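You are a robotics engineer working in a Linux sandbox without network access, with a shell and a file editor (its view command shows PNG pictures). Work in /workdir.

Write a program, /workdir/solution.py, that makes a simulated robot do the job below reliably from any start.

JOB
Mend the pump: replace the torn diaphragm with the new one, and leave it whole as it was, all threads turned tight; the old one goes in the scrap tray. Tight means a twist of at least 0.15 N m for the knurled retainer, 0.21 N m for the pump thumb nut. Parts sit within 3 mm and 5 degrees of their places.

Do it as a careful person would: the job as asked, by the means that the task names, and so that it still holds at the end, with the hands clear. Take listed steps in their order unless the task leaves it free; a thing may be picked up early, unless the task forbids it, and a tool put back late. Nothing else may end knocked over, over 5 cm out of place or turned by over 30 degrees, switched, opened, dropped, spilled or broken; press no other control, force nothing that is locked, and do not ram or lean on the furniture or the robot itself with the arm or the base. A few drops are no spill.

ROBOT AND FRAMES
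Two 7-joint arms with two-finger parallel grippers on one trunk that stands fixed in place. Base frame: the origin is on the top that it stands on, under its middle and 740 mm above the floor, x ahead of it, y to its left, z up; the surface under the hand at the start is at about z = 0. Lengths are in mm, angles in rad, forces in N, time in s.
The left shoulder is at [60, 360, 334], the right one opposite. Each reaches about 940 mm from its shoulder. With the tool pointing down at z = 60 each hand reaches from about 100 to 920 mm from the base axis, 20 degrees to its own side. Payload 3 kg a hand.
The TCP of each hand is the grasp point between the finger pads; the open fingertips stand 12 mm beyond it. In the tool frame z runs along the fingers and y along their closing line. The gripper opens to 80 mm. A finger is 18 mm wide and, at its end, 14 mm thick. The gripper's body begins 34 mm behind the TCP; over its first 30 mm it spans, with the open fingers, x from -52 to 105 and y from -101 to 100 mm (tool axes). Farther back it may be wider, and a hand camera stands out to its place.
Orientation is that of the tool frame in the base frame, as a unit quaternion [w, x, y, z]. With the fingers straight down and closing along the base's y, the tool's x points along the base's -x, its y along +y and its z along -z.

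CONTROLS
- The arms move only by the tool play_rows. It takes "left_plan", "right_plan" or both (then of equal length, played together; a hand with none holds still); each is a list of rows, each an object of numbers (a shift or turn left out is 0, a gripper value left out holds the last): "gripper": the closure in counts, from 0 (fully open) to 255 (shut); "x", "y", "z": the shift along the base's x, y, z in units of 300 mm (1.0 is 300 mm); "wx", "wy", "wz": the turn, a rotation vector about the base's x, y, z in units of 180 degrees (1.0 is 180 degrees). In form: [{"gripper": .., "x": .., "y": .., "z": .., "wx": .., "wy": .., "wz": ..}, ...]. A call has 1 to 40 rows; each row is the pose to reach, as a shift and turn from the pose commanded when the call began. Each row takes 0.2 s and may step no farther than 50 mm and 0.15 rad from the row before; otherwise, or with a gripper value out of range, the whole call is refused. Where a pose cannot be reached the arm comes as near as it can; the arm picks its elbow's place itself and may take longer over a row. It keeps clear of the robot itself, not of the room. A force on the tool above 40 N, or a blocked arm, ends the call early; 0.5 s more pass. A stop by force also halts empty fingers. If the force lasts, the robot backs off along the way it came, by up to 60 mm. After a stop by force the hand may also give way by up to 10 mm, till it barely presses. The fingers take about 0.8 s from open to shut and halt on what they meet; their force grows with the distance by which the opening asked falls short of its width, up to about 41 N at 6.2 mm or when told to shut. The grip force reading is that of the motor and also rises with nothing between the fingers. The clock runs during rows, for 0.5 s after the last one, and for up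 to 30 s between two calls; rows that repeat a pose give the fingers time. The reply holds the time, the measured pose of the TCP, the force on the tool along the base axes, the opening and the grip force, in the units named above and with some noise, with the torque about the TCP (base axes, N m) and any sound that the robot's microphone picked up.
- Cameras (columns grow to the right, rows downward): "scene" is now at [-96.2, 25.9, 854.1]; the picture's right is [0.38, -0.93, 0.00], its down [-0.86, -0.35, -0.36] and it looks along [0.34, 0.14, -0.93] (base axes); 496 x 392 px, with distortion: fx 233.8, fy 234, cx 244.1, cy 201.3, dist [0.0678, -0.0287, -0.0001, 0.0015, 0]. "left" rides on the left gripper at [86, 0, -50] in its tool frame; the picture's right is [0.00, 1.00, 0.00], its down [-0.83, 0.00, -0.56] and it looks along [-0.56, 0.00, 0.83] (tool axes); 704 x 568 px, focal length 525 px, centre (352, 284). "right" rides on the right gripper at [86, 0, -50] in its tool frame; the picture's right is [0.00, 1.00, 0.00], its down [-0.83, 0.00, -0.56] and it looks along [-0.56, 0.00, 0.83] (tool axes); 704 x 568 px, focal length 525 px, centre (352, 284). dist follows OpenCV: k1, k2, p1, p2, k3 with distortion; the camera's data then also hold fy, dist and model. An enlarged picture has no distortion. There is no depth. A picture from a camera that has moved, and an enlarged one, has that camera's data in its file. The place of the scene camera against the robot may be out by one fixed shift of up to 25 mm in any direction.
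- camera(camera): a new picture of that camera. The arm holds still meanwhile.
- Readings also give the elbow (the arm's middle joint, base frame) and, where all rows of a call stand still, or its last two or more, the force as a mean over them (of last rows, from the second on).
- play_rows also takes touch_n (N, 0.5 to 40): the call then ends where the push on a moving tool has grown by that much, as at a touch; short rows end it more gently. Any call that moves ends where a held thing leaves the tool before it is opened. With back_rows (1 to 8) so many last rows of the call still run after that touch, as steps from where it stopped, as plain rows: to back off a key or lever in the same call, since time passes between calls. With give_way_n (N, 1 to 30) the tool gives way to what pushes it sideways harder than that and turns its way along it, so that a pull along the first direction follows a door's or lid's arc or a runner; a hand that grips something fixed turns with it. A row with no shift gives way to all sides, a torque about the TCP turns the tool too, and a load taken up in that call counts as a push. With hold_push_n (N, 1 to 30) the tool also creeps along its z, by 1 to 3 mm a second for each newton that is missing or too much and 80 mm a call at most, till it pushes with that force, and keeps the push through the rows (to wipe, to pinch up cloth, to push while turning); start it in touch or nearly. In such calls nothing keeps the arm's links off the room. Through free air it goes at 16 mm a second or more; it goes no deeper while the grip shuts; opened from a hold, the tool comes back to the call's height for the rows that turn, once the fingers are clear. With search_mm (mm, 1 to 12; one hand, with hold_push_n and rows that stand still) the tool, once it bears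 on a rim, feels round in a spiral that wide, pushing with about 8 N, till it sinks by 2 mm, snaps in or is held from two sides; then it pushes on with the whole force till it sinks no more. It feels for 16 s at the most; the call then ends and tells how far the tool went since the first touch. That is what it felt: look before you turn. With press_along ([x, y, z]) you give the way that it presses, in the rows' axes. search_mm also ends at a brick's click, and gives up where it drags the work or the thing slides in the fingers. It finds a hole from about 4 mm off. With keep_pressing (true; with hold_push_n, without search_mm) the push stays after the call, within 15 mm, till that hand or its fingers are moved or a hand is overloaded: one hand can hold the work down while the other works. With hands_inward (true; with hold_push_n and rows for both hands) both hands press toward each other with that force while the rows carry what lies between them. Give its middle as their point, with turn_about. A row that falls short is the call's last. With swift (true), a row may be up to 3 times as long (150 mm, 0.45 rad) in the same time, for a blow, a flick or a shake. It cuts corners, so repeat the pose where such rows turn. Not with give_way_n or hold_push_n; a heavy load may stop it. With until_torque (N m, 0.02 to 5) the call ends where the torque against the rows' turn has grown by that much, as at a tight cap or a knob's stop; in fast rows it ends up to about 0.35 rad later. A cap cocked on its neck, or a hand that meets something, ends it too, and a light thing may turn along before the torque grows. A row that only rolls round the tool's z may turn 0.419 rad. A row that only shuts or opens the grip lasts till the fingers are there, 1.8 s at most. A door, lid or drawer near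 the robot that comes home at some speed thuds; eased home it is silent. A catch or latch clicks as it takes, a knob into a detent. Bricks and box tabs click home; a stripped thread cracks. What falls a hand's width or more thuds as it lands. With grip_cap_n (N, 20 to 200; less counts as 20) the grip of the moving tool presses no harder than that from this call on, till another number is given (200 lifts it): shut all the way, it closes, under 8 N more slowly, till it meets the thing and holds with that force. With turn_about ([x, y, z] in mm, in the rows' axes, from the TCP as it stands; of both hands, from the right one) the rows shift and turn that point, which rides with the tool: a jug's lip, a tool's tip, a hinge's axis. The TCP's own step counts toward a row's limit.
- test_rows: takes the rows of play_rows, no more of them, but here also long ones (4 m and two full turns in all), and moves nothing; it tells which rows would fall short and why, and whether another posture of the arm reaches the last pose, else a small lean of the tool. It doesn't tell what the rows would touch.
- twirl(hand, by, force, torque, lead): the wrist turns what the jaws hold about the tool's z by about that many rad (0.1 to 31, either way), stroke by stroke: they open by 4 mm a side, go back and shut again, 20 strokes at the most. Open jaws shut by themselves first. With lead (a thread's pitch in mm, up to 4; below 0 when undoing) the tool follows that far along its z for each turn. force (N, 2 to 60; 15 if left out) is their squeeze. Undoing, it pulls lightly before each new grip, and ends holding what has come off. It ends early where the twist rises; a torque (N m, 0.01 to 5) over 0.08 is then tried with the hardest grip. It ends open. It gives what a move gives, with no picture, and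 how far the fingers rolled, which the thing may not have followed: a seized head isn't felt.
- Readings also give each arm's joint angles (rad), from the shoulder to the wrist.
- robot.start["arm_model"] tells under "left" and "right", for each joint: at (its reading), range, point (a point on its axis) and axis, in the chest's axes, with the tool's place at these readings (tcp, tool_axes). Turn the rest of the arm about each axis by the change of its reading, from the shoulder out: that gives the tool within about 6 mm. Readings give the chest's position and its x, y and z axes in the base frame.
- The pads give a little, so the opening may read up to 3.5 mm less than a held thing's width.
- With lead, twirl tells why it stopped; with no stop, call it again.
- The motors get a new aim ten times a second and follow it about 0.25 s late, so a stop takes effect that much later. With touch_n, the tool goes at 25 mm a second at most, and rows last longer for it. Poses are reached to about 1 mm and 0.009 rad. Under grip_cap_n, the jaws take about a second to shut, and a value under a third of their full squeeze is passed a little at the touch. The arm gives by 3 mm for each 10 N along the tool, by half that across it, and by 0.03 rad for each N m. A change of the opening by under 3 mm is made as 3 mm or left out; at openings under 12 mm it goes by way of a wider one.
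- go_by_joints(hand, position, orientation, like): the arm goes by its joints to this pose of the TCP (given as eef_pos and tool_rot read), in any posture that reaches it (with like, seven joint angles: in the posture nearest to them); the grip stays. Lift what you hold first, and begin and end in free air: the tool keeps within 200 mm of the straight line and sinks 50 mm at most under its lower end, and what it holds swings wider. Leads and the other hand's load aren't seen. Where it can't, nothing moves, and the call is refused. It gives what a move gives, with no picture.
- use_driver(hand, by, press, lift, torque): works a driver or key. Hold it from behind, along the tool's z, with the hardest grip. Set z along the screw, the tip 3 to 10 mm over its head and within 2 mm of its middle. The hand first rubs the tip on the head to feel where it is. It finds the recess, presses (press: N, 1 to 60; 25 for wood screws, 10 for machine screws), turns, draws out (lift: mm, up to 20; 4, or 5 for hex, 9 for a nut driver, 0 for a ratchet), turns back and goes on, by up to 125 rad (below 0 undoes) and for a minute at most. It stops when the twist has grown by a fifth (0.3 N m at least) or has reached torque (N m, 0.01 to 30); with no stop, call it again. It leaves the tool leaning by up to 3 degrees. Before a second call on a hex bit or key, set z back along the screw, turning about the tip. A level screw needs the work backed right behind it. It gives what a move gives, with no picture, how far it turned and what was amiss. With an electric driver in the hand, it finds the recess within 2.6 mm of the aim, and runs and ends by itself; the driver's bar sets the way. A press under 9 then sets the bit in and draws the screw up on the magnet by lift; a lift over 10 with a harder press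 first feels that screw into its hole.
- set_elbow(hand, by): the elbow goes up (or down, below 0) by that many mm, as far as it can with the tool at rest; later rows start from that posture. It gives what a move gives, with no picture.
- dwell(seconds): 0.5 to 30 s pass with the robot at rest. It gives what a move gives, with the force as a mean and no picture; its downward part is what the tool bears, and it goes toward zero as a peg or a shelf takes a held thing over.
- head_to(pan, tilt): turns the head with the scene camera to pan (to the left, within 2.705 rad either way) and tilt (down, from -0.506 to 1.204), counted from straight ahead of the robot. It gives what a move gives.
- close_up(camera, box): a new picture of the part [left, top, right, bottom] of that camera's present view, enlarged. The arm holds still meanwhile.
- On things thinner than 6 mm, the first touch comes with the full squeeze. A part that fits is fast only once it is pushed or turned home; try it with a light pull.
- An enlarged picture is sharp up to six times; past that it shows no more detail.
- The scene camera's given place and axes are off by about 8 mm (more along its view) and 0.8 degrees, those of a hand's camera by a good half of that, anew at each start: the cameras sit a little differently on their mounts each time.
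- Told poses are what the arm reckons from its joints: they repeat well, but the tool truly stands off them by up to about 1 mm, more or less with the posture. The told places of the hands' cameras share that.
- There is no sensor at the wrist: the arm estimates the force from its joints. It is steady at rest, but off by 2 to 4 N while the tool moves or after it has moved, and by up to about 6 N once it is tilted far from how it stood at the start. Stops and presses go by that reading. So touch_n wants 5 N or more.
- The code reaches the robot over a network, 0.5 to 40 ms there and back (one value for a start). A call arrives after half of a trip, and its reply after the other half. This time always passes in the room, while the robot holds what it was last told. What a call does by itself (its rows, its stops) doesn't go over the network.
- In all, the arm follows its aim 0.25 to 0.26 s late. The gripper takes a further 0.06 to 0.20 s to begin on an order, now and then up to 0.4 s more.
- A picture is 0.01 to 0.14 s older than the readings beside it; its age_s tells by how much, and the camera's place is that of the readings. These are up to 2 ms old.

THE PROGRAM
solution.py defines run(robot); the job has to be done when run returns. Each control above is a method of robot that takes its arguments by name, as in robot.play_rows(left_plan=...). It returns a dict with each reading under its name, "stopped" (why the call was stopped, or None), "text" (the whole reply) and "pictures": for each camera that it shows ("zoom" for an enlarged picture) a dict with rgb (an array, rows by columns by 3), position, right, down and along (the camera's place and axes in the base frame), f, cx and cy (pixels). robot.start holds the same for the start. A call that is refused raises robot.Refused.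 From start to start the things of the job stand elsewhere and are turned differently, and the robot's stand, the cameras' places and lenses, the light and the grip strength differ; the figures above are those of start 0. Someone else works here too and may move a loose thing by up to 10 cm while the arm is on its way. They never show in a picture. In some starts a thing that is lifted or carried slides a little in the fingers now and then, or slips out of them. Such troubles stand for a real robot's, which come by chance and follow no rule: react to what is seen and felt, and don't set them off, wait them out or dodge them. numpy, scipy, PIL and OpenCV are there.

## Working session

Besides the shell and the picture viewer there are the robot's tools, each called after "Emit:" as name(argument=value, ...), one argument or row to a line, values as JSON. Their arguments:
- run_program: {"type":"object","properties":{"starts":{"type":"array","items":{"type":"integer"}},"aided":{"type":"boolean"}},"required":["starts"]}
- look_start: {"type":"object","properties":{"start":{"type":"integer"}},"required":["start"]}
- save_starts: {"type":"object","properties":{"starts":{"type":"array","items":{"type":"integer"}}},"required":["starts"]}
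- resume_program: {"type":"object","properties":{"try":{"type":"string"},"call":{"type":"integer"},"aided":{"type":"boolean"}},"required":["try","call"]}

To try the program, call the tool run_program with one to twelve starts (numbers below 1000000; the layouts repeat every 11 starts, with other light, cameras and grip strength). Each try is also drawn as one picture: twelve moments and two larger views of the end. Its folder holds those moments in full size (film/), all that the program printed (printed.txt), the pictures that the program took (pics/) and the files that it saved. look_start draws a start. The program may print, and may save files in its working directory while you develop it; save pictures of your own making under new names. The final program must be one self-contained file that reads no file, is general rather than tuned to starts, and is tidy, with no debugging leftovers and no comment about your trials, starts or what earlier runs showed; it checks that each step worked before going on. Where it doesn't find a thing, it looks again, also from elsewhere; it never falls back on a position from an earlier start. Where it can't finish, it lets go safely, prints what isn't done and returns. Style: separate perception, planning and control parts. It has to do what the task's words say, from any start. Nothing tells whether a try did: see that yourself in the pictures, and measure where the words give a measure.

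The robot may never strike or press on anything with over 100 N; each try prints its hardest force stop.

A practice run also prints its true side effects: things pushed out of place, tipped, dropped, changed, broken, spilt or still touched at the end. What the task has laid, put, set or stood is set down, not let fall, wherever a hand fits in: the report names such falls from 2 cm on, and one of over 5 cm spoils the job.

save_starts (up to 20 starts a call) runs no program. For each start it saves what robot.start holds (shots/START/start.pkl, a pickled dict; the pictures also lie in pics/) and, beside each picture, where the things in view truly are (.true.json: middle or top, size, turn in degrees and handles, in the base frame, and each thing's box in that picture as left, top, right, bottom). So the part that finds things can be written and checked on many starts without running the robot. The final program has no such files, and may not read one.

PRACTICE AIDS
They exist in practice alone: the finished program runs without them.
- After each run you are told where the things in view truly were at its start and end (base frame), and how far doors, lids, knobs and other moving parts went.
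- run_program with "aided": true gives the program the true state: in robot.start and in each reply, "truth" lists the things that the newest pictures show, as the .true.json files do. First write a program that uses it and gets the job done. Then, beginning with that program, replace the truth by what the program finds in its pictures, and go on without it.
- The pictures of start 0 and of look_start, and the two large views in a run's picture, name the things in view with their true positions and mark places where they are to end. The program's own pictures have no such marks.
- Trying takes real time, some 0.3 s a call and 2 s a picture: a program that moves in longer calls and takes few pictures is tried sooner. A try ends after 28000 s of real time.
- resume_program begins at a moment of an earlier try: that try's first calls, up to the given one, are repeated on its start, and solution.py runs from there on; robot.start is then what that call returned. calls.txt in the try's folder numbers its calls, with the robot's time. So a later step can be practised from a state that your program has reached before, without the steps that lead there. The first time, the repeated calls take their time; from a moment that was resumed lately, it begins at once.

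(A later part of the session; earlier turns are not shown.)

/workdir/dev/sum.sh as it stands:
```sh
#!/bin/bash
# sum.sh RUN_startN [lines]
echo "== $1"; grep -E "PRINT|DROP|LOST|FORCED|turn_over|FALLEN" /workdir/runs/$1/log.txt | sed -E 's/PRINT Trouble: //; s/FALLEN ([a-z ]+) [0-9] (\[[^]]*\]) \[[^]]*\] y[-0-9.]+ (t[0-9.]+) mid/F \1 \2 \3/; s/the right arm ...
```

Emit:
run_program(
  starts=[88,89,90,91,92,93,94,95,96,97,98,99],
  aided=true,
)

```text
start 88: the program ran to its end; ended at 1867 s after 933 calls; force stops 0; side effects: none; picture: runs/035_start88/film.png
truly, at the start (base frame, mm): pump body middle [163.0, 174.0, 71.0], turned -131.0 degrees; new diaphragm middle [223.0, 505.0, 22.0], turned -86.0 degrees; chamber plate middle [192.0, 208.0, 90.0], turned -131.0 degrees; valve plate middle [192.0, 208.0, 102.0], turned -131.0 degrees; head gasket middle [192.0, 208.0, 109.0], turned -131.0 degrees; pump head middle [185.0, 214.0, 121.0], turned -131.0 degrees; pump thumb nut middle [221.0, 241.0, 139.0], turned -131.0 degrees; pump thumb nut middle [163.0, 175.0, 139.0], turned -131.0 degrees; pump scrap top [162.0, -61.0, 4.0], turned -120.0 degrees; pump leaflet middle [443.0, 209.0, 133.0], turned -76.0 degrees
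truly, at the end (base frame, mm): pump body middle [161.0, 174.0, 71.0], turned -132.0 degrees; new diaphragm middle [190.0, 208.0, 80.0], turned 23.0 degrees; chamber plate middle [190.0, 208.0, 90.0], turned -132.0 degrees; valve plate middle [191.0, 207.0, 102.0], turned -132.0 degrees; head gasket middle [191.0, 207.0, 109.0], turned -132.0 degrees; pump head middle [183.0, 214.0, 121.0], turned -131.0 degrees; pump thumb nut middle [220.0, 241.0, 139.0], turned 158.0 degrees; pump thumb nut middle [162.0, 175.0, 140.0], turned -20.0 degrees; torn diaphragm middle [165.0, -50.0, 6.0], turned 171.0 degrees; pump scrap top [162.0, -61.0, 4.0], turned -120.0 degrees; teal t-shirt middle [350.0, -343.0, 36.0], its own corners (two of the hem, then the upper outer ends) [[353.0, -422.0, 5.0], [346.0, -349.0, 5.0], [449.0, -295.0, 5.0], [272.0, -396.0, 5.0]], the middle of its top edge [374.0, -259.0, 9.0], 20% lying open; soft goods tote middle [359.0, -346.0, 45.0], turned -91.0 degrees; red hose plug middle [316.0, 742.0, 15.0], turned 0.0 degrees; red hose plug middle [354.0, 742.0, 15.0], turned -180.0 degrees; yellow hose plug middle [282.0, 742.0, 15.0], turned -178.0 degrees; blue hose plug middle [388.0, 742.0, 15.0], turned -177.0 degrees

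start 89: the program ran to its end; ended at 1458 s after 715 calls; force stops 0; side effects: pump torn was dropped, not set down; picture: runs/035_start89/film.png
truly, at the start (base frame, mm): pump body middle [144.0, 142.0, 71.0], turned -76.0 degrees; chamber plate middle [133.0, 185.0, 90.0], turned -76.0 degrees; valve plate middle [133.0, 185.0, 102.0], turned -76.0 degrees; head gasket middle [133.0, 185.0, 109.0], turned -76.0 degrees; pump head middle [123.0, 183.0, 121.0], turned -76.0 degrees; pump thumb nut middle [123.0, 228.0, 139.0], turned -76.0 degrees; pump thumb nut middle [144.0, 143.0, 139.0], turned -76.0 degrees; pump scrap top [182.0, -117.0, 4.0], turned -102.0 degrees; pump leaflet middle [478.0, 218.0, 133.0], turned -80.0 degrees; green hose plug middle [460.0, 692.0, 15.0], turned -179.0 degrees; blue hose plug middle [426.0, 692.0, 15.0], turned -179.0 degrees; green hose plug middle [498.0, 692.0, 15.0], turned 0.0 degrees; blue hose plug middle [388.0, 692.0, 15.0], turned -177.0 degrees; red hose plug middle [354.0, 692.0, 15.0], turned -180.0 degrees; red hose plug middle [316.0, 692.0, 15.0], turned 0.0 degrees; green hose middle [479.0, 784.0, 11.0]
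truly, at the end (base frame, mm): pump body middle [144.0, 140.0, 71.0], turned -77.0 degrees; new diaphragm middle [134.0, 184.0, 80.0], turned 91.0 degrees; chamber plate middle [134.0, 184.0, 90.0], turned -77.0 degrees; valve plate middle [134.0, 184.0, 102.0], turned -77.0 degrees; head gasket middle [134.0, 184.0, 109.0], turned -77.0 degrees; pump head middle [124.0, 182.0, 121.0], turned -78.0 degrees; knurled retainer middle [134.0, 184.0, 88.0], turned -16.0 degrees; pump thumb nut middle [124.0, 227.0, 139.0], turned -100.0 degrees; pump thumb nut middle [143.0, 141.0, 139.0], turned -13.0 degrees; torn diaphragm middle [186.0, -109.0, 6.0], turned -152.0 degrees; pump scrap top [182.0, -117.0, 4.0], turned -102.0 degrees; teal t-shirt middle [353.0, -387.0, 36.0], its own corners (two of the hem, then the upper outer ends) [[357.0, -466.0, 5.0], [349.0, -394.0, 5.0], [451.0, -338.0, 5.0], [276.0, -442.0, 5.0]], the middle of its top edge [376.0, -303.0, 9.0], 20% lying open; soft goods tote middle [362.0, -390.0, 45.0], turned -90.0 degrees; red hose plug middle [316.0, 692.0, 15.0], turned 0.0 degrees; red hose plug middle [354.0, 692.0, 15.0], turned -180.0 degrees; blue hose plug middle [388.0, 692.0, 15.0], turned -177.0 degrees

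start 90: the program ran to its end; ended at 1817 s after 935 calls; force stops 0; side effects: none; picture: runs/035_start90/film.png
truly, at the start (base frame, mm): pump body middle [176.0, 100.0, 71.0], turned -60.0 degrees; new diaphragm middle [217.0, 489.0, 22.0], turned -105.0 degrees; chamber plate middle [154.0, 139.0, 90.0], turned -60.0 degrees; valve plate middle [154.0, 139.0, 102.0], turned -60.0 degrees; head gasket middle [154.0, 139.0, 109.0], turned -60.0 degrees; pump head middle [145.0, 134.0, 121.0], turned -60.0 degrees; pump thumb nut middle [132.0, 177.0, 139.0], turned -60.0 degrees; pump thumb nut middle [175.0, 101.0, 139.0], turned -60.0 degrees; pump leaflet middle [480.0, 223.0, 133.0], turned -79.0 degrees; blue hose plug middle [388.0, 692.0, 15.0], turned -177.0 degrees; red hose plug middle [354.0, 692.0, 15.0], turned -180.0 degrees; blue hose plug middle [426.0, 692.0, 15.0], turned -179.0 degrees; green hose plug middle [460.0, 692.0, 15.0], turned -179.0 degrees; green hose plug middle [498.0, 692.0, 15.0], turned 0.0 degrees; spares board middle [193.0, 537.0, 14.0], turned -105.0 degrees
truly, at the end (base frame, mm): pump body middle [173.0, 99.0, 71.0], turned -61.0 degrees; new diaphragm middle [150.0, 139.0, 80.0], turned -103.0 degrees; chamber plate middle [151.0, 138.0, 90.0], turned -61.0 degrees; valve plate middle [151.0, 138.0, 102.0], turned -61.0 degrees; head gasket middle [151.0, 138.0, 109.0], turned -61.0 degrees; pump head middle [143.0, 133.0, 121.0], turned -61.0 degrees; pump thumb nut middle [130.0, 177.0, 139.0], turned -140.0 degrees; pump thumb nut middle [172.0, 100.0, 139.0], turned 22.0 degrees; torn diaphragm middle [139.0, -117.0, 6.0], turned -97.0 degrees; pump scrap top [136.0, -129.0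, 4.0], turned -119.0 degrees; teal t-shirt middle [352.0, -388.0, 36.0], its own corners (two of the hem, then the upper outer ends) [[357.0, -467.0, 5.0], [349.0, -395.0, 5.0], [451.0, -339.0, 5.0], [275.0, -443.0, 5.0]], the middle of its top edge [376.0, -304.0, 9.0], 20% lying open; soft goods tote middle [362.0, -391.0, 45.0], turned -90.0 degrees; blue hose plug middle [388.0, 692.0, 15.0], turned -177.0 degrees; blue hose plug middle [426.0, 692.0, 15.0], turned -179.0 degrees; green hose plug middle [460.0, 692.0, 15.0], turned -179.0 degrees; spares board middle [193.0, 537.0, 14.0], turned -105.0 degrees

start 91: the program ran to its end; ended at 1032 s after 742 calls; force stops 0; side effects: none; picture: runs/035_start91/film.png
truly, at the start (base frame, mm): pump body middle [226.0, 144.0, 71.0], turned -47.0 degrees; new diaphragm middle [234.0, 503.0, 22.0], turned -76.0 degrees; chamber plate middle [195.0, 177.0, 90.0], turned -47.0 degrees; valve plate middle [195.0, 177.0, 102.0], turned -47.0 degrees; head gasket middle [195.0, 177.0, 109.0], turned -47.0 degrees; pump head middle [188.0, 170.0, 121.0], turned -47.0 degrees; pump thumb nut middle [165.0, 209.0, 139.0], turned -47.0 degrees; pump thumb nut middle [225.0, 145.0, 139.0], turned -47.0 degrees; pump scrap top [129.0, -132.0, 4.0], turned -97.0 degrees; pump leaflet middle [505.0, 194.0, 133.0], turned -94.0 degrees; blue hose plug middle [388.0, 692.0, 15.0], turned -177.0 degrees; blue hose plug middle [426.0, 692.0, 15.0], turned -179.0 degrees; red hose plug middle [354.0, 692.0, 15.0], turned -180.0 degrees; green hose plug middle [460.0, 692.0, 15.0], turned -179.0 degrees; green hose plug middle [498.0, 692.0, 15.0], turned 0.0 degrees; spares board middle [190.0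, 534.0, 14.0], turned -76.0 degrees
truly, at the end (base frame, mm): pump body middle [238.0, 68.0, 71.0], turned -60.0 degrees; new diaphragm middle [386.0, 303.0, 2.0], turned 70.0 degrees; chamber plate middle [401.0, -101.0, 41.0], turned -89.0 degrees; valve plate middle [401.0, -100.0, 29.0], turned -89.0 degrees; head gasket middle [400.0, -101.0, 22.0], turned -89.0 degrees; pump head middle [390.0, -101.0, 10.0], turned -90.0 degrees; knurled retainer middle [472.0, -171.0, 7.0], turned -10.0 degrees; pump thumb nut middle [352.0, -159.0, 9.0], turned -102.0 degrees; pump thumb nut middle [289.0, -102.0, 9.0], turned -106.0 degrees; torn diaphragm middle [129.0, -120.0, 6.0], turned 175.0 degrees; pump scrap top [128.0, -129.0, 4.0], turned -97.0 degrees; teal t-shirt middle [353.0, -387.0, 36.0], its own corners (two of the hem, then the upper outer ends) [[357.0, -466.0, 5.0], [349.0, -394.0, 5.0], [451.0, -338.0, 5.0], [276.0, -442.0, 5.0]], the middle of its top edge [376.0, -303.0, 9.0], 20% lying open; soft goods tote middle [362.0, -390.0, 45.0], turned -90.0 degrees; green hose plug middle [460.0, 692.0, 15.0], turned -179.0 degrees; spares board middle [190.0, 534.0, 14.0], turned -76.0 degrees; sensor hose board middle [362.0, 766.0, 4.0], turned -90.0 degrees

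start 92: the program ran to its end; ended at 1590 s after 804 calls; force stops 0; side effects: none; picture: runs/035_start92/film.png
truly, at the start (base frame, mm): pump body middle [112.0, 191.0, 71.0], turned -150.0 degrees; chamber plate middle [151.0, 214.0, 90.0], turned -150.0 degrees; head gasket middle [151.0, 214.0, 109.0], turned -150.0 degrees; pump head middle [146.0, 223.0, 121.0], turned -150.0 degrees; pump thumb nut middle [189.0, 236.0, 139.0], turned -150.0 degrees; pump thumb nut middle [113.0, 192.0, 139.0], turned -150.0 degrees; pump scrap top [184.0, -112.0, 4.0], turned -73.0 degrees; pump leaflet middle [488.0, 170.0, 133.0], turned -90.0 degrees; blue hose plug middle [388.0, 692.0, 15.0], turned -177.0 degrees; red hose plug middle [354.0, 692.0, 15.0], turned -180.0 degrees; blue hose plug middle [426.0, 692.0, 15.0], turned -179.0 degrees; green hose plug middle [460.0, 692.0, 15.0], turned -179.0 degrees; green hose plug middle [498.0, 692.0, 15.0], turned 0.0 degrees; sensor hose board middle [362.0, 766.0, 4.0], turned -90.0 degrees; blue hose middle [407.0, 784.0, 11.0]; spares board middle [149.0, 541.0, 14.0], turned -94.0 degrees
truly, at the end (base frame, mm): pump body middle [108.0, 191.0, 71.0], turned -150.0 degrees; new diaphragm middle [147.0, 214.0, 80.0], turned 11.0 degrees; chamber plate middle [146.0, 214.0, 90.0], turned -151.0 degrees; valve plate middle [147.0, 213.0, 102.0], turned -150.0 degrees; head gasket middle [147.0, 214.0, 109.0], turned -151.0 degrees; pump head middle [142.0, 222.0, 121.0], turned -151.0 degrees; knurled retainer middle [147.0, 213.0, 88.0], turned -97.0 degrees; pump thumb nut middle [109.0, 191.0, 139.0], turned -82.0 degrees; pump thumb nut middle [185.0, 235.0, 139.0], turned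 89.0 degrees; torn diaphragm middle [180.0, -108.0, 6.0], turned -152.0 degrees; pump scrap top [175.0, -115.0, 4.0], turned -75.0 degrees; teal t-shirt middle [353.0, -387.0, 36.0], its own corners (two of the hem, then the upper outer ends) [[357.0, -466.0, 5.0], [349.0, -394.0, 5.0], [451.0, -338.0, 5.0], [276.0, -442.0, 5.0]], the middle of its top edge [376.0, -303.0, 9.0], 20% lying open; soft goods tote middle [362.0, -390.0, 45.0], turned -90.0 degrees; green hose plug middle [460.0, 692.0, 15.0], turned -179.0 degrees; sensor hose board middle [362.0, 766.0, 4.0], turned -90.0 degrees; green hose plug middle [498.0, 692.0, 15.0], turned 0.0 degrees

start 93: the program ran to its end; ended at 2151 s after 1418 calls; force stops 1, the hardest at 40 N; side effects: pump scrap was pushed out of place; pump head is still touched; picture: runs/035_start93/film.png
truly, at the start (base frame, mm): pump body middle [161.0, 175.0, 71.0], turned -106.0 degrees; new diaphragm middle [232.0, 508.0, 22.0], turned -86.0 degrees; chamber plate middle [173.0, 218.0, 90.0], turned -106.0 degrees; valve plate middle [173.0, 218.0, 102.0], turned -106.0 degrees; head gasket middle [173.0, 218.0, 109.0], turned -106.0 degrees; pump head middle [164.0, 221.0, 121.0], turned -106.0 degrees; pump thumb nut middle [186.0, 260.0, 139.0], turned -106.0 degrees; pump thumb nut middle [161.0, 176.0, 139.0], turned -106.0 degrees; pump scrap top [144.0, -67.0, 4.0], turned -100.0 degrees; pump leaflet middle [443.0, 269.0, 133.0], turned -84.0 degrees
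truly, at the end (base frame, mm): pump body middle [272.0, 23.0, 71.0], turned -71.0 degrees; new diaphragm middle [257.0, 65.0, 80.0], turned -80.0 degrees; chamber plate middle [259.0, 65.0, 90.0], turned -71.0 degrees; valve plate middle [258.0, 65.0, 102.0], turned -71.0 degrees; head gasket middle [259.0, 65.0, 109.0], turned -71.0 degrees; pump head middle [249.0, 61.0, 121.0], turned -71.0 degrees; pump thumb nut middle [440.0, -30.0, 9.0], turned -109.0 degrees; pump thumb nut middle [384.0, -120.0, 9.0], turned 2.0 degrees; torn diaphragm middle [119.0, 56.0, 6.0], turned -88.0 degrees; pump scrap top [118.0, 45.0, 4.0], turned -93.0 degrees; scrap tray middle [118.0, 45.0, 18.0], turned -93.0 degrees; pump leaflet middle [438.0, 273.0, 133.0], turned -85.0 degrees; blue hose plug middle [388.0, 742.0, 15.0], turned -177.0 degrees; blue hose plug middle [426.0, 742.0, 15.0], turned -179.0 degrees; spares board middle [194.0, 546.0, 14.0], turned -86.0 degrees; green hose plug middle [460.0, 742.0, 15.0], turned -179.0 degrees

start 94: the program ran to its end; ended at 1793 s after 898 calls; force stops 1, the hardest at 40 N; side effects: none; picture: runs/035_start94/film.png
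truly, at the start (base frame, mm): pump body middle [206.0, 155.0, 71.0], turned -52.0 degrees; new diaphragm middle [210.0, 470.0, 22.0], turned -110.0 degrees; chamber plate middle [178.0, 190.0, 90.0], turned -52.0 degrees; valve plate middle [178.0, 190.0, 102.0], turned -52.0 degrees; head gasket middle [178.0, 190.0, 109.0], turned -52.0 degrees; pump head middle [170.0, 184.0, 121.0], turned -52.0 degrees; pump thumb nut middle [151.0, 224.0, 139.0], turned -52.0 degrees; pump thumb nut middle [205.0, 155.0, 139.0], turned -52.0 degrees; pump leaflet middle [485.0, 188.0, 133.0], turned -86.0 degrees; spares board middle [190.0, 520.0, 14.0], turned -110.0 degrees; red hose plug middle [316.0, 692.0, 15.0], turned 0.0 degrees; red hose plug middle [354.0, 692.0, 15.0], turned -180.0 degrees; yellow hose plug middle [282.0, 692.0, 15.0], turned -178.0 degrees; blue hose plug middle [388.0, 692.0, 15.0], turned -177.0 degrees; blue hose plug middle [426.0, 692.0, 15.0], turned -179.0 degrees; green hose plug middle [460.0, 692.0, 15.0], turned -179.0 degrees
truly, at the end (base frame, mm): pump body middle [204.0, 153.0, 71.0], turned -53.0 degrees; new diaphragm middle [176.0, 189.0, 80.0], turned 62.0 degrees; chamber plate middle [177.0, 189.0, 90.0], turned -53.0 degrees; valve plate middle [177.0, 189.0, 102.0], turned -53.0 degrees; head gasket middle [177.0, 189.0, 109.0], turned -53.0 degrees; pump head middle [169.0, 183.0, 121.0], turned -53.0 degrees; knurled retainer middle [177.0, 189.0, 88.0], turned 7.0 degrees; pump thumb nut middle [150.0, 224.0, 139.0], turned -110.0 degrees; pump thumb nut middle [203.0, 154.0, 139.0], turned 30.0 degrees; torn diaphragm middle [141.0, -107.0, 6.0], turned -14.0 degrees; pump scrap top [140.0, -116.0, 4.0],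 turned -93.0 degrees; teal t-shirt middle [353.0, -387.0, 36.0], its own corners (two of the hem, then the upper outer ends) [[357.0, -466.0, 5.0], [349.0, -394.0, 5.0], [451.0, -338.0, 5.0], [276.0, -442.0, 5.0]], the middle of its top edge [376.0, -303.0, 9.0], 20% lying open; soft goods tote middle [362.0, -390.0, 45.0], turned -90.0 degrees; red hose plug middle [316.0, 692.0, 15.0], turned 0.0 degrees; red hose plug middle [354.0, 692.0, 15.0], turned -180.0 degrees; yellow hose plug middle [282.0, 692.0, 15.0], turned -178.0 degrees

start 95: the program ran to its end; ended at 1814 s after 937 calls; force stops 1, the hardest at 40 N; side effects: none; picture: runs/035_start95/film.png
truly, at the start (base frame, mm): pump body middle [147.0, 150.0, 71.0], turned -99.0 degrees; chamber plate middle [154.0, 195.0, 90.0], turned -99.0 degrees; head gasket middle [154.0, 195.0, 109.0], turned -99.0 degrees; pump head middle [144.0, 196.0, 121.0], turned -99.0 degrees; pump thumb nut middle [160.0, 238.0, 139.0], turned -99.0 degrees; pump thumb nut middle [147.0, 151.0, 139.0], turned -99.0 degrees; pump scrap top [155.0, -106.0, 4.0], turned -70.0 degrees; pump leaflet middle [505.0, 158.0, 133.0], turned -84.0 degrees; blue hose plug middle [388.0, 692.0, 15.0], turned -177.0 degrees; blue hose plug middle [426.0, 692.0, 15.0], turned -179.0 degrees; red hose plug middle [354.0, 692.0, 15.0], turned -180.0 degrees; green hose plug middle [460.0, 692.0, 15.0], turned -179.0 degrees; red hose plug middle [316.0, 692.0, 15.0], turned 0.0 degrees; green hose plug middle [498.0, 692.0, 15.0], turned 0.0 degrees; yellow hose plug middle [282.0, 692.0, 15.0], turned -178.0 degrees; yellow hose plug middle [244.0, 692.0, 15.0], turned -179.0 degrees
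truly, at the end (base frame, mm): pump body middle [146.0, 150.0, 71.0], turned -99.0 degrees; new diaphragm middle [154.0, 194.0, 80.0], turned -152.0 degrees; chamber plate middle [154.0, 194.0, 90.0], turned -100.0 degrees; head gasket middle [154.0, 194.0, 109.0], turned -100.0 degrees; pump head middle [144.0, 196.0, 121.0], turned -100.0 degrees; pump thumb nut middle [161.0, 237.0, 139.0], turned 113.0 degrees; pump thumb nut middle [146.0, 151.0, 139.0], turned -29.0 degrees; torn diaphragm middle [157.0, -95.0, 6.0], turned -168.0 degrees; pump scrap top [155.0, -106.0, 4.0], turned -70.0 degrees; teal t-shirt middle [353.0, -387.0, 36.0], its own corners (two of the hem, then the upper outer ends) [[357.0, -467.0, 5.0], [349.0, -394.0, 5.0], [451.0, -338.0, 5.0], [276.0, -442.0, 5.0]], the middle of its top edge [376.0, -303.0, 9.0], 20% lying open; soft goods tote middle [362.0, -390.0, 45.0], turned -90.0 degrees; red hose plug middle [316.0, 692.0, 15.0], turned 0.0 degrees; red hose plug middle [354.0, 692.0, 15.0], turned -180.0 degrees; yellow hose plug middle [282.0, 692.0, 15.0], turned -178.0 degrees; blue hose plug middle [388.0, 692.0, 15.0], turned -177.0 degrees; yellow hose plug middle [244.0, 692.0, 15.0], turned -179.0 degrees

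start 96: the program ran to its end; ended at 2154 s after 1496 calls; force stops 3, the hardest at 40 N; side effects: none; picture: runs/035_start96/film.png
truly, at the start (base frame, mm): pump body middle [235.0, 79.0, 71.0], turned -83.0 degrees; new diaphragm middle [208.0, 511.0, 22.0], turned -66.0 degrees; chamber plate middle [229.0, 124.0, 90.0], turned -83.0 degrees; head gasket middle [229.0, 124.0, 109.0], turned -83.0 degrees; pump head middle [220.0, 122.0, 121.0], turned -83.0 degrees; pump thumb nut middle [224.0, 167.0, 139.0], turned -83.0 degrees; pump thumb nut middle [235.0, 80.0, 139.0], turned -83.0 degrees; pump scrap top [127.0, -140.0, 4.0], turned -90.0 degrees; pump leaflet middle [499.0, 214.0, 133.0], turned -78.0 degrees
truly, at the end (base frame, mm): pump body middle [235.0, 79.0, 71.0], turned -83.0 degrees; new diaphragm middle [268.0, -58.0, 2.0], turned 138.0 degrees; chamber plate middle [386.0, -46.0, 41.0], turned -90.0 degrees; valve plate middle [385.0, -48.0, 29.0], turned -90.0 degrees; head gasket middle [385.0, -48.0, 22.0], turned -90.0 degrees; pump head middle [375.0, -48.0, 10.0], turned -91.0 degrees; knurled retainer middle [408.0, -161.0, 7.0], turned -65.0 degrees; pump thumb nut middle [344.0, -160.0, 9.0], turned -107.0 degrees; pump thumb nut middle [285.0, -102.0, 9.0], turned -84.0 degrees; torn diaphragm middle [127.0, -135.0, 6.0], turned 146.0 degrees; pump scrap top [127.0, -141.0, 4.0], turned -90.0 degrees; scrap tray middle [127.0, -141.0, 18.0], turned -90.0 degrees; red hose plug middle [316.0, 692.0, 15.0], turned 0.0 degrees; red hose plug middle [354.0, 692.0, 15.0], turned -180.0 degrees; yellow hose plug middle [282.0, 692.0, 15.0], turned -178.0 degrees; blue hose plug middle [388.0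, 692.0, 15.0], turned -177.0 degrees

start 97: the program ran to its end; ended at 1852 s after 986 calls; force stops 1, the hardest at 40 N; side effects: none; picture: runs/035_start97/film.png
truly, at the start (base frame, mm): pump body middle [187.0, 120.0, 71.0], turned -120.0 degrees; new diaphragm middle [221.0, 490.0, 22.0], turned -97.0 degrees; chamber plate middle [210.0, 159.0, 90.0], turned -120.0 degrees; valve plate middle [210.0, 159.0, 102.0], turned -120.0 degrees; head gasket middle [210.0, 159.0, 109.0], turned -120.0 degrees; pump head middle [201.0, 164.0, 121.0], turned -120.0 degrees; pump thumb nut middle [232.0, 197.0, 139.0], turned -120.0 degrees; pump thumb nut middle [188.0, 120.0, 139.0], turned -120.0 degrees; pump scrap top [151.0, -109.0, 4.0], turned -106.0 degrees; pump leaflet middle [498.0, 192.0, 133.0], turned -87.0 degrees; blue hose plug middle [426.0, 692.0, 15.0], turned -179.0 degrees; green hose plug middle [460.0, 692.0, 15.0], turned -179.0 degrees; blue hose plug middle [388.0, 692.0, 15.0], turned -177.0 degrees; green hose plug middle [498.0, 692.0, 15.0], turned 0.0 degrees; red hose plug middle [354.0, 692.0, 15.0], turned -180.0 degrees; spares board middle [191.0, 534.0, 14.0], turned -97.0 degrees
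truly, at the end (base frame, mm): pump body middle [188.0, 119.0, 71.0], turned -119.0 degrees; new diaphragm middle [210.0, 159.0, 80.0], turned 51.0 degrees; chamber plate middle [210.0, 159.0, 90.0], turned -119.0 degrees; valve plate middle [210.0, 159.0, 102.0], turned -119.0 degrees; head gasket middle [211.0, 158.0, 109.0], turned -120.0 degrees; pump head middle [202.0, 163.0, 121.0], turned -120.0 degrees; pump thumb nut middle [232.0, 197.0, 139.0], turned -95.0 degrees; pump thumb nut middle [189.0, 120.0, 139.0], turned -52.0 degrees; torn diaphragm middle [137.0, -98.0, 6.0], turned -56.0 degrees; pump scrap top [140.0, -106.0, 4.0], turned -105.0 degrees; teal t-shirt middle [353.0, -389.0, 36.0], its own corners (two of the hem, then the upper outer ends) [[357.0, -468.0, 5.0], [349.0, -396.0, 5.0], [452.0, -340.0, 5.0], [276.0, -443.0, 5.0]], the middle of its top edge [376.0, -305.0, 9.0], 20% lying open; soft goods tote middle [362.0, -392.0, 45.0], turned -90.0 degrees; red hose plug middle [354.0, 692.0, 15.0], turned -180.0 degrees; blue hose plug middle [388.0, 692.0, 15.0], turned -177.0 degrees; blue hose plug middle [426.0, 692.0, 15.0], turned -179.0 degrees; green hose plug middle [460.0, 692.0, 15.0], turned -179.0 degrees

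start 98: the program ran to its end; ended at 2150 s after 1156 calls; force stops 3, the hardest at 40 N; side effects: pump nut0 is still touched; picture: runs/035_start98/film.png
truly, at the start (base frame, mm): pump body middle [207.0, 282.0, 71.0], turned -95.0 degrees; chamber plate middle [211.0, 327.0, 90.0], turned -95.0 degrees; valve plate middle [211.0, 327.0, 102.0], turned -95.0 degrees; head gasket middle [211.0, 327.0, 109.0], turned -95.0 degrees; pump head middle [201.0, 328.0, 121.0], turned -95.0 degrees; pump thumb nut middle [215.0, 371.0, 139.0], turned -95.0 degrees; pump thumb nut middle [207.0, 283.0, 139.0], turned -95.0 degrees; pump scrap top [153.0, -134.0, 4.0], turned -98.0 degrees; pump leaflet middle [457.0, 220.0, 133.0], turned -93.0 degrees; yellow hose plug middle [244.0, 692.0, 15.0], turned -179.0 degrees; yellow hose middle [262.0, 783.0, 11.0]; yellow hose plug middle [282.0, 692.0, 15.0], turned -178.0 degrees; red hose plug middle [316.0, 692.0, 15.0], turned 0.0 degrees; red hose middle [335.0, 784.0, 11.0]; red hose plug middle [354.0, 692.0, 15.0], turned -180.0 degrees; sensor hose board middle [362.0, 766.0, 4.0], turned -90.0 degrees
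truly, at the end (base frame, mm): pump body middle [218.0, 82.0, 71.0], turned -90.0 degrees; new diaphragm middle [217.0, 127.0, 80.0], turned 142.0 degrees; chamber plate middle [218.0, 127.0, 90.0], turned -91.0 degrees; valve plate middle [218.0, 128.0, 103.0], turned -90.0 degrees; head gasket middle [218.0, 128.0, 109.0], turned -90.0 degrees; pump head middle [208.0, 127.0, 121.0], turned -90.0 degrees; pump thumb nut middle [218.0, 171.0, 139.0], turned -107.0 degrees; pump thumb nut middle [307.0, -110.0, 9.0], turned -124.0 degrees; torn diaphragm middle [155.0, -125.0, 6.0], turned -146.0 degrees; pump scrap top [153.0, -134.0, 4.0], turned -97.0 degrees; pump leaflet middle [457.0, 220.0, 133.0], turned -93.0 degrees; scrap tray middle [153.0, -134.0, 18.0], turned -97.0 degrees; spares board middle [138.0, 528.0, 14.0], turned -108.0 degrees; green hose plug middle [460.0, 692.0, 15.0], turned -179.0 degrees; sensor hose board middle [362.0, 766.0, 4.0], turned -90.0 degrees; green hose plug middle [498.0, 692.0, 15.0], turned 0.0 degrees

start 99: the program ran to its end; ended at 1352 s after 646 calls; force stops 0; side effects: none; picture: runs/035_start99/film.png
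truly, at the start (base frame, mm): pump body middle [163.0, 174.0, 71.0], turned -131.0 degrees; new diaphragm middle [223.0, 505.0, 22.0], turned -86.0 degrees; chamber plate middle [192.0, 208.0, 90.0], turned -131.0 degrees; valve plate middle [192.0, 208.0, 102.0], turned -131.0 degrees; head gasket middle [192.0, 208.0, 109.0], turned -131.0 degrees; pump head middle [185.0, 214.0, 121.0], turned -131.0 degrees; pump thumb nut middle [221.0, 241.0, 139.0], turned -131.0 degrees; pump thumb nut middle [163.0, 175.0, 139.0], turned -131.0 degrees; pump scrap top [162.0, -61.0, 4.0], turned -120.0 degrees; pump leaflet middle [443.0, 209.0, 133.0], turned -76.0 degrees; spares board middle [185.0, 543.0, 14.0], turned -86.0 degrees; red hose plug middle [354.0, 742.0, 15.0], turned -180.0 degrees; red hose plug middle [316.0, 742.0, 15.0], turned 0.0 degrees; blue hose plug middle [388.0, 742.0, 15.0], turned -177.0 degrees; blue hose plug middle [426.0, 742.0, 15.0], turned -179.0 degrees; green hose plug middle [460.0, 742.0, 15.0], turned -179.0 degrees
truly, at the end (base frame, mm): pump body middle [162.0, 174.0, 71.0], turned -132.0 degrees; new diaphragm middle [192.0, 207.0, 80.0], turned 46.0 degrees; chamber plate middle [192.0, 208.0, 90.0], turned -132.0 degrees; valve plate middle [192.0, 208.0, 102.0], turned -132.0 degrees; head gasket middle [192.0, 208.0, 109.0], turned -132.0 degrees; pump head middle [185.0, 214.0, 121.0], turned -132.0 degrees; knurled retainer middle [192.0, 208.0, 88.0], turned -69.0 degrees; pump thumb nut middle [221.0, 240.0, 139.0], turned -134.0 degrees; pump thumb nut middle [163.0, 175.0, 139.0], turned -67.0 degrees; teal t-shirt middle [353.0, -337.0, 36.0], its own corners (two of the hem, then the upper outer ends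) [[357.0, -416.0, 5.0], [349.0, -344.0, 5.0], [451.0, -288.0, 5.0], [276.0, -392.0, 5.0]], the middle of its top edge [376.0, -253.0, 9.0], 20% lying open; soft goods tote middle [362.0, -340.0, 45.0], turned -90.0 degrees; red hose plug middle [354.0, 742.0, 15.0], turned -180.0 degrees; blue hose plug middle [388.0, 742.0, 15.0], turned -177.0 degrees; blue hose plug middle [426.0, 742.0, 15.0], turned -179.0 degrees; spares board middle [185.0, 543.0, 14.0], turned -86.0 degrees; green hose plug middle [460.0, 742.0, 15.0], turned -179.0 degrees
```

```bash
cd /workdir; for s in 88 89 90 91 92 94 95 97 99; do dev/sum.sh 035_start$s 24; done
```

```text
== 035_start88
 289.8 DROP pump head [464. -80. 95.]
 327.8 F pump head [462. -80.] t0.0 [463.6 -81.1 10. ] sup 0.89 tint 0.94 [([454, -80, 10.0], -89, 0)]
 353.4 DROP pump head [464. -81. 114.]
 385.3 F pump head [462. -81.] t0.0 [462. -81.7 10. ] sup 0.88 tint 0.94 [([453, -81, 10.0], -90, 0)]
 787.3 DROP retainer [372. 30. 335.]
 816.0 F retainer [370. -2.] t0.0 [371.4 -1.9 6.5] sup 0.91 tint 0.94 [([372, -2, 7.0], -68, 0)]
 845.2 the retainer is held askew.
 886.2 DROP retainer [ 551. -151. 58.]
 930.2 F retainer [ 550. -151.] t0.0 [ 550.4 -150. 6.5] sup 0.87 tint 0.93 [([552, -150, 7.0], 106, 0)]
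 1193.2 FORCED FLIP
 1193.2 turn_over pump head
 1239.0 the pump head had to be turned over.
 1265.6 F pump head [546. -90.] t0.0 [546.1 -89.6 10. ] sup 0.72 tint 1.00 [([537, -91, 10.0], 104, 180)]
 1281.6 F pump head [546. -90.] t0.0 [545.9 -89.5 10. ] sup 0.88 tint 0.99 [([537, -91, 10.0], 104, 180)]
 1308.0 the pump head is held askew.
 1344.7 turn_over pump head
 1392.0 the pump head had to be turned over.
 1420.9 F pump head [546. -86.] t0.0 [547.2 -85.8 10. ] sup 0.84 tint 0.96 [([539, -88, 10.0], -73, 0)]
 1447.1 the pump head is held askew.
 1859.8 PRINT The pump is mended.
== 035_start89
 527.2 DROP torn diaphragm [192. -95. 142.]
 560.7 F torn diaphragm [191. -92.] t0.0 [191.8 -91.5 2. ] sup 0.75 tint 1.00 [([192, -92, 6.0], -153, 0)]
 577.8 F torn diaphragm [192. -92.] t0.0 [192. -91. 5.1] sup 0.77 tint 1.00 [([192, -92, 6.0], -153, 0)]
 974.8 DROP pump head [417. -80. 142.]
 1004.8 F pump head [417. -80.] t0.0 [417.4 -79.4 10. ] sup 0.61 tint 0.92 [([407, -80, 10.0], -90, 0)]
 1031.5 F pump head [417. -79.] t0.0 [417.4 -79.7 10. ] sup 0.74 tint 0.96 [([407, -80, 10.0], -90, 0)]
 1450.4 PRINT The pump is mended.
== 035_start90
 490.7 DROP retainer [264. 0. 172.]
 546.4 DROP torn diaphragm [231. -28. 185.]
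 582.5 F torn diaphragm [222. -37.] t54.9 [225.2 -35.1 21.6] sup 0.73 tint 1.00 [([227, -35, 22.0], -73, 55)]
 602.7 F torn diaphragm [225. -35.] t55.1 [225.2 -35.2 21.9] sup 0.79 tint 0.91 [([227, -35, 22.0], -73, 55)]
 769.5 DROP retainer [495. -71. 100.]
 804.2 F retainer [484. -77.] t0.0 [485.4 -76.4 6.5] sup 0.84 tint 0.91 [([487, -76, 7.0], -73, 0)]
 985.6 DROP chamber plate [ 507. -173. 155.]
 1019.1 F chamber plate [ 507. -173.] t0.0 [ 505. -173.7 40.2] sup 0.78 tint 1.00 [([506, -173, 41.0], -90, 0)]
 1118.0 the head gasket has shifted in the fingers.
 1184.7 DROP head gasket [ 510. -171. 127.]
 1219.4 F head gasket [ 510. -171.] t0.0 [ 505.7 -175.2 21.3] sup 0.86 tint 0.93 [([507, -175, 22.0], -89, 0)]
 1244.9 DROP head gasket [ 506. -175. 127.]
 1283.1 F head gasket [ 506. -176.] t0.0 [ 508.2 -181.9 21. ] sup 0.84 tint 0.93 [([510, -182, 22.0], -92, 0)]
 1315.2 the head gasket has shifted in the fingers.
 1809.9 PRINT The pump is mended.
== 035_start91
 258.7 DROP thumb nut [195. 144. 185.]
 398.7 F valve plate [219. -45.] t6.4 [220.1 -44.5 9.4] sup 0.80 tint 0.95 [([220, -46, 10.0], -28, 7)]
 424.4 the fingers met something on their way down.
 454.5 F valve plate [213. -42.] t6.1 [212.6 -41.1 9.3] sup 0.85 tint 0.95 [([213, -43, 10.0], -28, 7)]
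 482.4 the valve plate had to be shoved into the open.
 513.0 F valve plate [203. -39.] t5.8 [204.4 -38.2 8.8] sup 0.81 tint 0.96 [([205, -40, 9.0], -28, 6)]
 537.2 the fingers met something on their way down.
 569.8 F valve plate [205. -38.] t6.6 [204.3 -38.2 9. ] sup 0.84 tint 0.97 [([205, -40, 9.0], -28, 6)]
 597.9 the valve plate had to be shoved into the open.
 624.9 F valve plate [193. -34.] t6.4 [194.1 -34.1 9.4] sup 0.90 tint 0.97 [([194, -35, 9.0], -28, 6)]
 652.8 the valve plate had to be shoved into the open.
 679.8 F valve plate [123. 10.] t0.0 [123.4 9.2 4.5] sup 0.95 tint 0.96 [([124, 8, 5.0], -32, 0)]
 947.8 DROP new diaphragm [390. 291. 325.]
 969.6 F new diaphragm [386. 303.] t0.0 [386.3 303.1 2. ] sup 0.88 tint 1.00 [([386, 303, 2.0], 70, 0)]
 969.6 the left arm does not reach [386. 303. 15.].
 978.0 the left arm does not reach [387. 303. 15.].
 1025.3 PRINT Giving up at 9 fetch the new diaphragm that went wrong too often
== 035_start92
 869.3 F chamber plate [ 291. -100.] t0.0 [ 290. -101.4 8. ] sup 0.77 tint 0.96 [([292, -100, 8.0], -89, 0)]
 888.4 the fingers met something on their way down.
 916.2 F chamber plate [ 290. -101.] t0.0 [ 289.8 -101.3 8. ] sup 0.77 tint 0.96 [([292, -100, 8.0], -89, 0)]
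 943.7 the chamber plate is held askew.
 976.9 DROP chamber plate [237. 141. 171.]
 1111.5 DROP thumb nut [ 343. -161. 128.]
 1150.3 F thumb nut [350. -91.] t0.0 [351. -90.7 8.5] sup 0.93 tint 1.00 [([338, -156, 9.0], -107, 0), ([353, -90, 9.0], 156, 0)]
 1167.5 F thumb nut [ 335. -157.] t0.0 [ 335.7 -157.1 8.5] sup 0.84 tint 1.00 [([338, -156, 9.0], -107, 0), ([353, -90, 9.0], 156, 0)]
 1575.2 the right arm did not get there: out of reach.
 1582.3 PRINT The pump is mended.
== 035_start94
 289.0 DROP pump head [ 400. -130. 28.]
 325.6 F pump head [ 400. -132.] t0.0 [ 399.3 -130. 10. ] sup 0.83 tint 0.97 [([391, -129, 10.0], -90, 0)]
 352.6 DROP pump head [ 399. -130. 157.]
 385.9 F pump head [ 399. -132.] t0.0 [ 398. -131.5 10. ] sup 0.85 tint 0.96 [([389, -131, 10.0], -90, 0)]
 649.4 DROP torn diaphragm [207. 56. 185.]
 684.8 F torn diaphragm [122. 34.] t0.0 [122.9 34.6 2. ] sup 0.92 tint 1.00 [([124, 35, 2.0], 23, 180)]
 995.4 DROP chamber plate [ 397. -130. 155.]
 1026.2 F chamber plate [ 397. -130.] t0.0 [ 395.8 -130.3 40.2] sup 0.81 tint 1.00 [([397, -130, 41.0], -89, 0)]
 1080.2 F chamber plate [ 396. -130.] t0.0 [ 393.6 -130.9 40.2] sup 0.83 tint 0.99 [([395, -130, 41.0], -89, 0)]
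 1103.1 DROP chamber plate [ 394. -131. 90.]
 1133.8 F chamber plate [ 393. -131.] t0.0 [ 392.6 -131.3 40.3] sup 0.83 tint 0.99 [([394, -131, 41.0], -89, 0)]
 1252.2 FORCED FLIP
 1252.2 turn_over pump head
 1271.1 row 3: the force on the tool passed its limit at 40 N
 1307.3 F pump head [ 448. -122.] t0.0 [ 448.8 -121.2 10. ] sup 0.89 tint 0.97 [([457, -113, 10.0], 135, 0)]
 1784.8 PRINT The pump is mended.
== 035_start95
 577.1 DROP new diaphragm [210. 515. 71.]
 607.1 F new diaphragm [201. 485.] t19.2 [206.4 446.6 10. ] sup 0.17 tint 1.00 [([177, 550, 10.0], -110, 0)]
 607.1 the new diaphragm is not as expected.
 637.2 F new diaphragm [178. 550.] t0.0 [176.7 550.8 10.5] sup 0.66 tint 1.00 [([177, 550, 10.0], -110, 0)]
 642.9 the fingers met something on their way down.
 671.0 F new diaphragm [178. 550.] t0.0 [176.6 550.6 10.4] sup 0.71 tint 1.00 [([177, 550, 10.0], -110, 0)]
 946.1 F chamber plate [ 391. -120.] t0.0 [ 389.5 -120.6 40.7] sup 0.82 tint 1.00 [([390, -122, 41.0], -89, 0)]
 971.7 DROP chamber plate [ 389. -121. 117.]
 1003.1 F chamber plate [ 389. -121.] t0.0 [ 390.6 -121. 40.8] sup 0.86 tint 1.00 [([391, -123, 41.0], -89, 0)]
 1194.1 F thumb nut [ 345. -158.] t0.0 [ 345.2 -158.9 8.5] sup 0.84 tint 1.00 [([345, -160, 9.0], -103, 0), ([279, -91, 9.0], -109, 0)]
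 1213.2 DROP thumb nut [ 345. -159. 157.]
 1245.9 F thumb nut [ 285. -147.] t180.0 [ 284.2 -147.1 8.5] sup 0.87 tint 1.00 [([284, -149, 9.0], -98, 180), ([279, -91, 9.0], -109, 
 1269.8 DROP thumb nut [ 284. -147. 185.]
 1304.7 F thumb nut [ 284. -143.] t180.0 [ 283.6 -144.3 8.5] sup 0.87 tint 1.00 [([284, -146, 9.0], -101, 180), ([279, -91, 9.0], -109,
 1330.4 the thumb nut is held askew.
 1346.2 the thumb nut may not stand upright yet.
 1356.9 the right arm did not change its posture: stopped: the force on the tool passed its limit at 40 N
 1394.8 F thumb nut [ 396. -175.] t47.7 [ 398.9 -174.5 11.6] sup 0.83 tint 0.99 [([399, -176, 12.0], 44, 45), ([279, -91, 9.0], -109, 0
 1420.2 the thumb nut is held askew.
 1806.0 PRINT The pump is mended.
== 035_start97
 261.2 DROP thumb nut [ 352. -170. 95.]
 296.4 F thumb nut [ 352. -173.] t0.0 [ 351.7 -172.5 8.5] sup 0.86 tint 1.00 [([352, -171, 9.0], -107, 0), ([288, -100, 9.0], -110, 0)]
 585.1 DROP torn diaphragm [155. -98. 70.]
 617.6 F torn diaphragm [147. -84.] t0.0 [145.9 -84.5 6. ] sup 0.80 tint 1.00 [([146, -84, 6.0], -172, 0)]
 636.0 the fingers met something on their way down.
 668.9 F torn diaphragm [147. -86.] t0.0 [145.9 -84.9 6. ] sup 0.84 tint 1.00 [([146, -84, 6.0], -172, 0)]
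 684.9 the fingers met something on their way down.
 721.0 F torn diaphragm [136. -85.] t0.0 [134.1 -83.7 5.8] sup 0.85 tint 1.00 [([135, -83, 6.0], -172, 0)]
 807.3 DROP new diaphragm [220. 490. 45.]
 838.7 F new diaphragm [220. 489.] t0.0 [220.4 490.1 22. ] sup 0.58 tint 1.00 [([221, 491, 22.0], -97, 0)]
 1117.8 DROP valve plate [231. 135. 169.]
 1163.8 DROP head gasket [231. 136. 161.]
 1205.5 DROP pump head [ 399. -110. 57.]
 1233.7 F pump head [ 401. -109.] t0.0 [ 399.6 -108.4 10. ] sup 0.84 tint 0.94 [([390, -108, 10.0], -90, 0)]
 1265.8 FORCED FLIP
 1265.8 turn_over pump head
 1282.9 row 3: the force on the tool passed its limit at 40 N
 1318.8 F pump head [ 452. -122.] t0.0 [ 451. -121.7 10. ] sup 0.88 tint 0.96 [([458, -114, 10.0], 135, 0)]
 1379.0 DROP thumb nut [ 352. -170. 72.]
 1415.5 F thumb nut [ 339. -136.] t180.0 [ 337.7 -135.9 8.5] sup 0.85 tint 0.95 [([338, -135, 9.0], 124, 180), ([288, -101, 9.0], -110,
 1444.2 the thumb nut is held askew.
 1460.5 the thumb nut may not stand upright yet.
 1493.3 F thumb nut [ 432. -171.] t0.0 [ 431.3 -171.3 8.5] sup 0.86 tint 1.00 [([431, -170, 9.0], -169, 0), ([288, -101, 9.0], -110, 0)
 1844.5 PRINT The pump is mended.
== 035_start99
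 314.9 DROP head gasket [333. -88. 185.]
 346.3 F head gasket [286. -97.] t0.0 [290.9 -96.4 18.6] sup 0.78 tint 0.95 [([291, -97, 19.0], -81, 0)]
 1344.5 PRINT The pump is mended.
```

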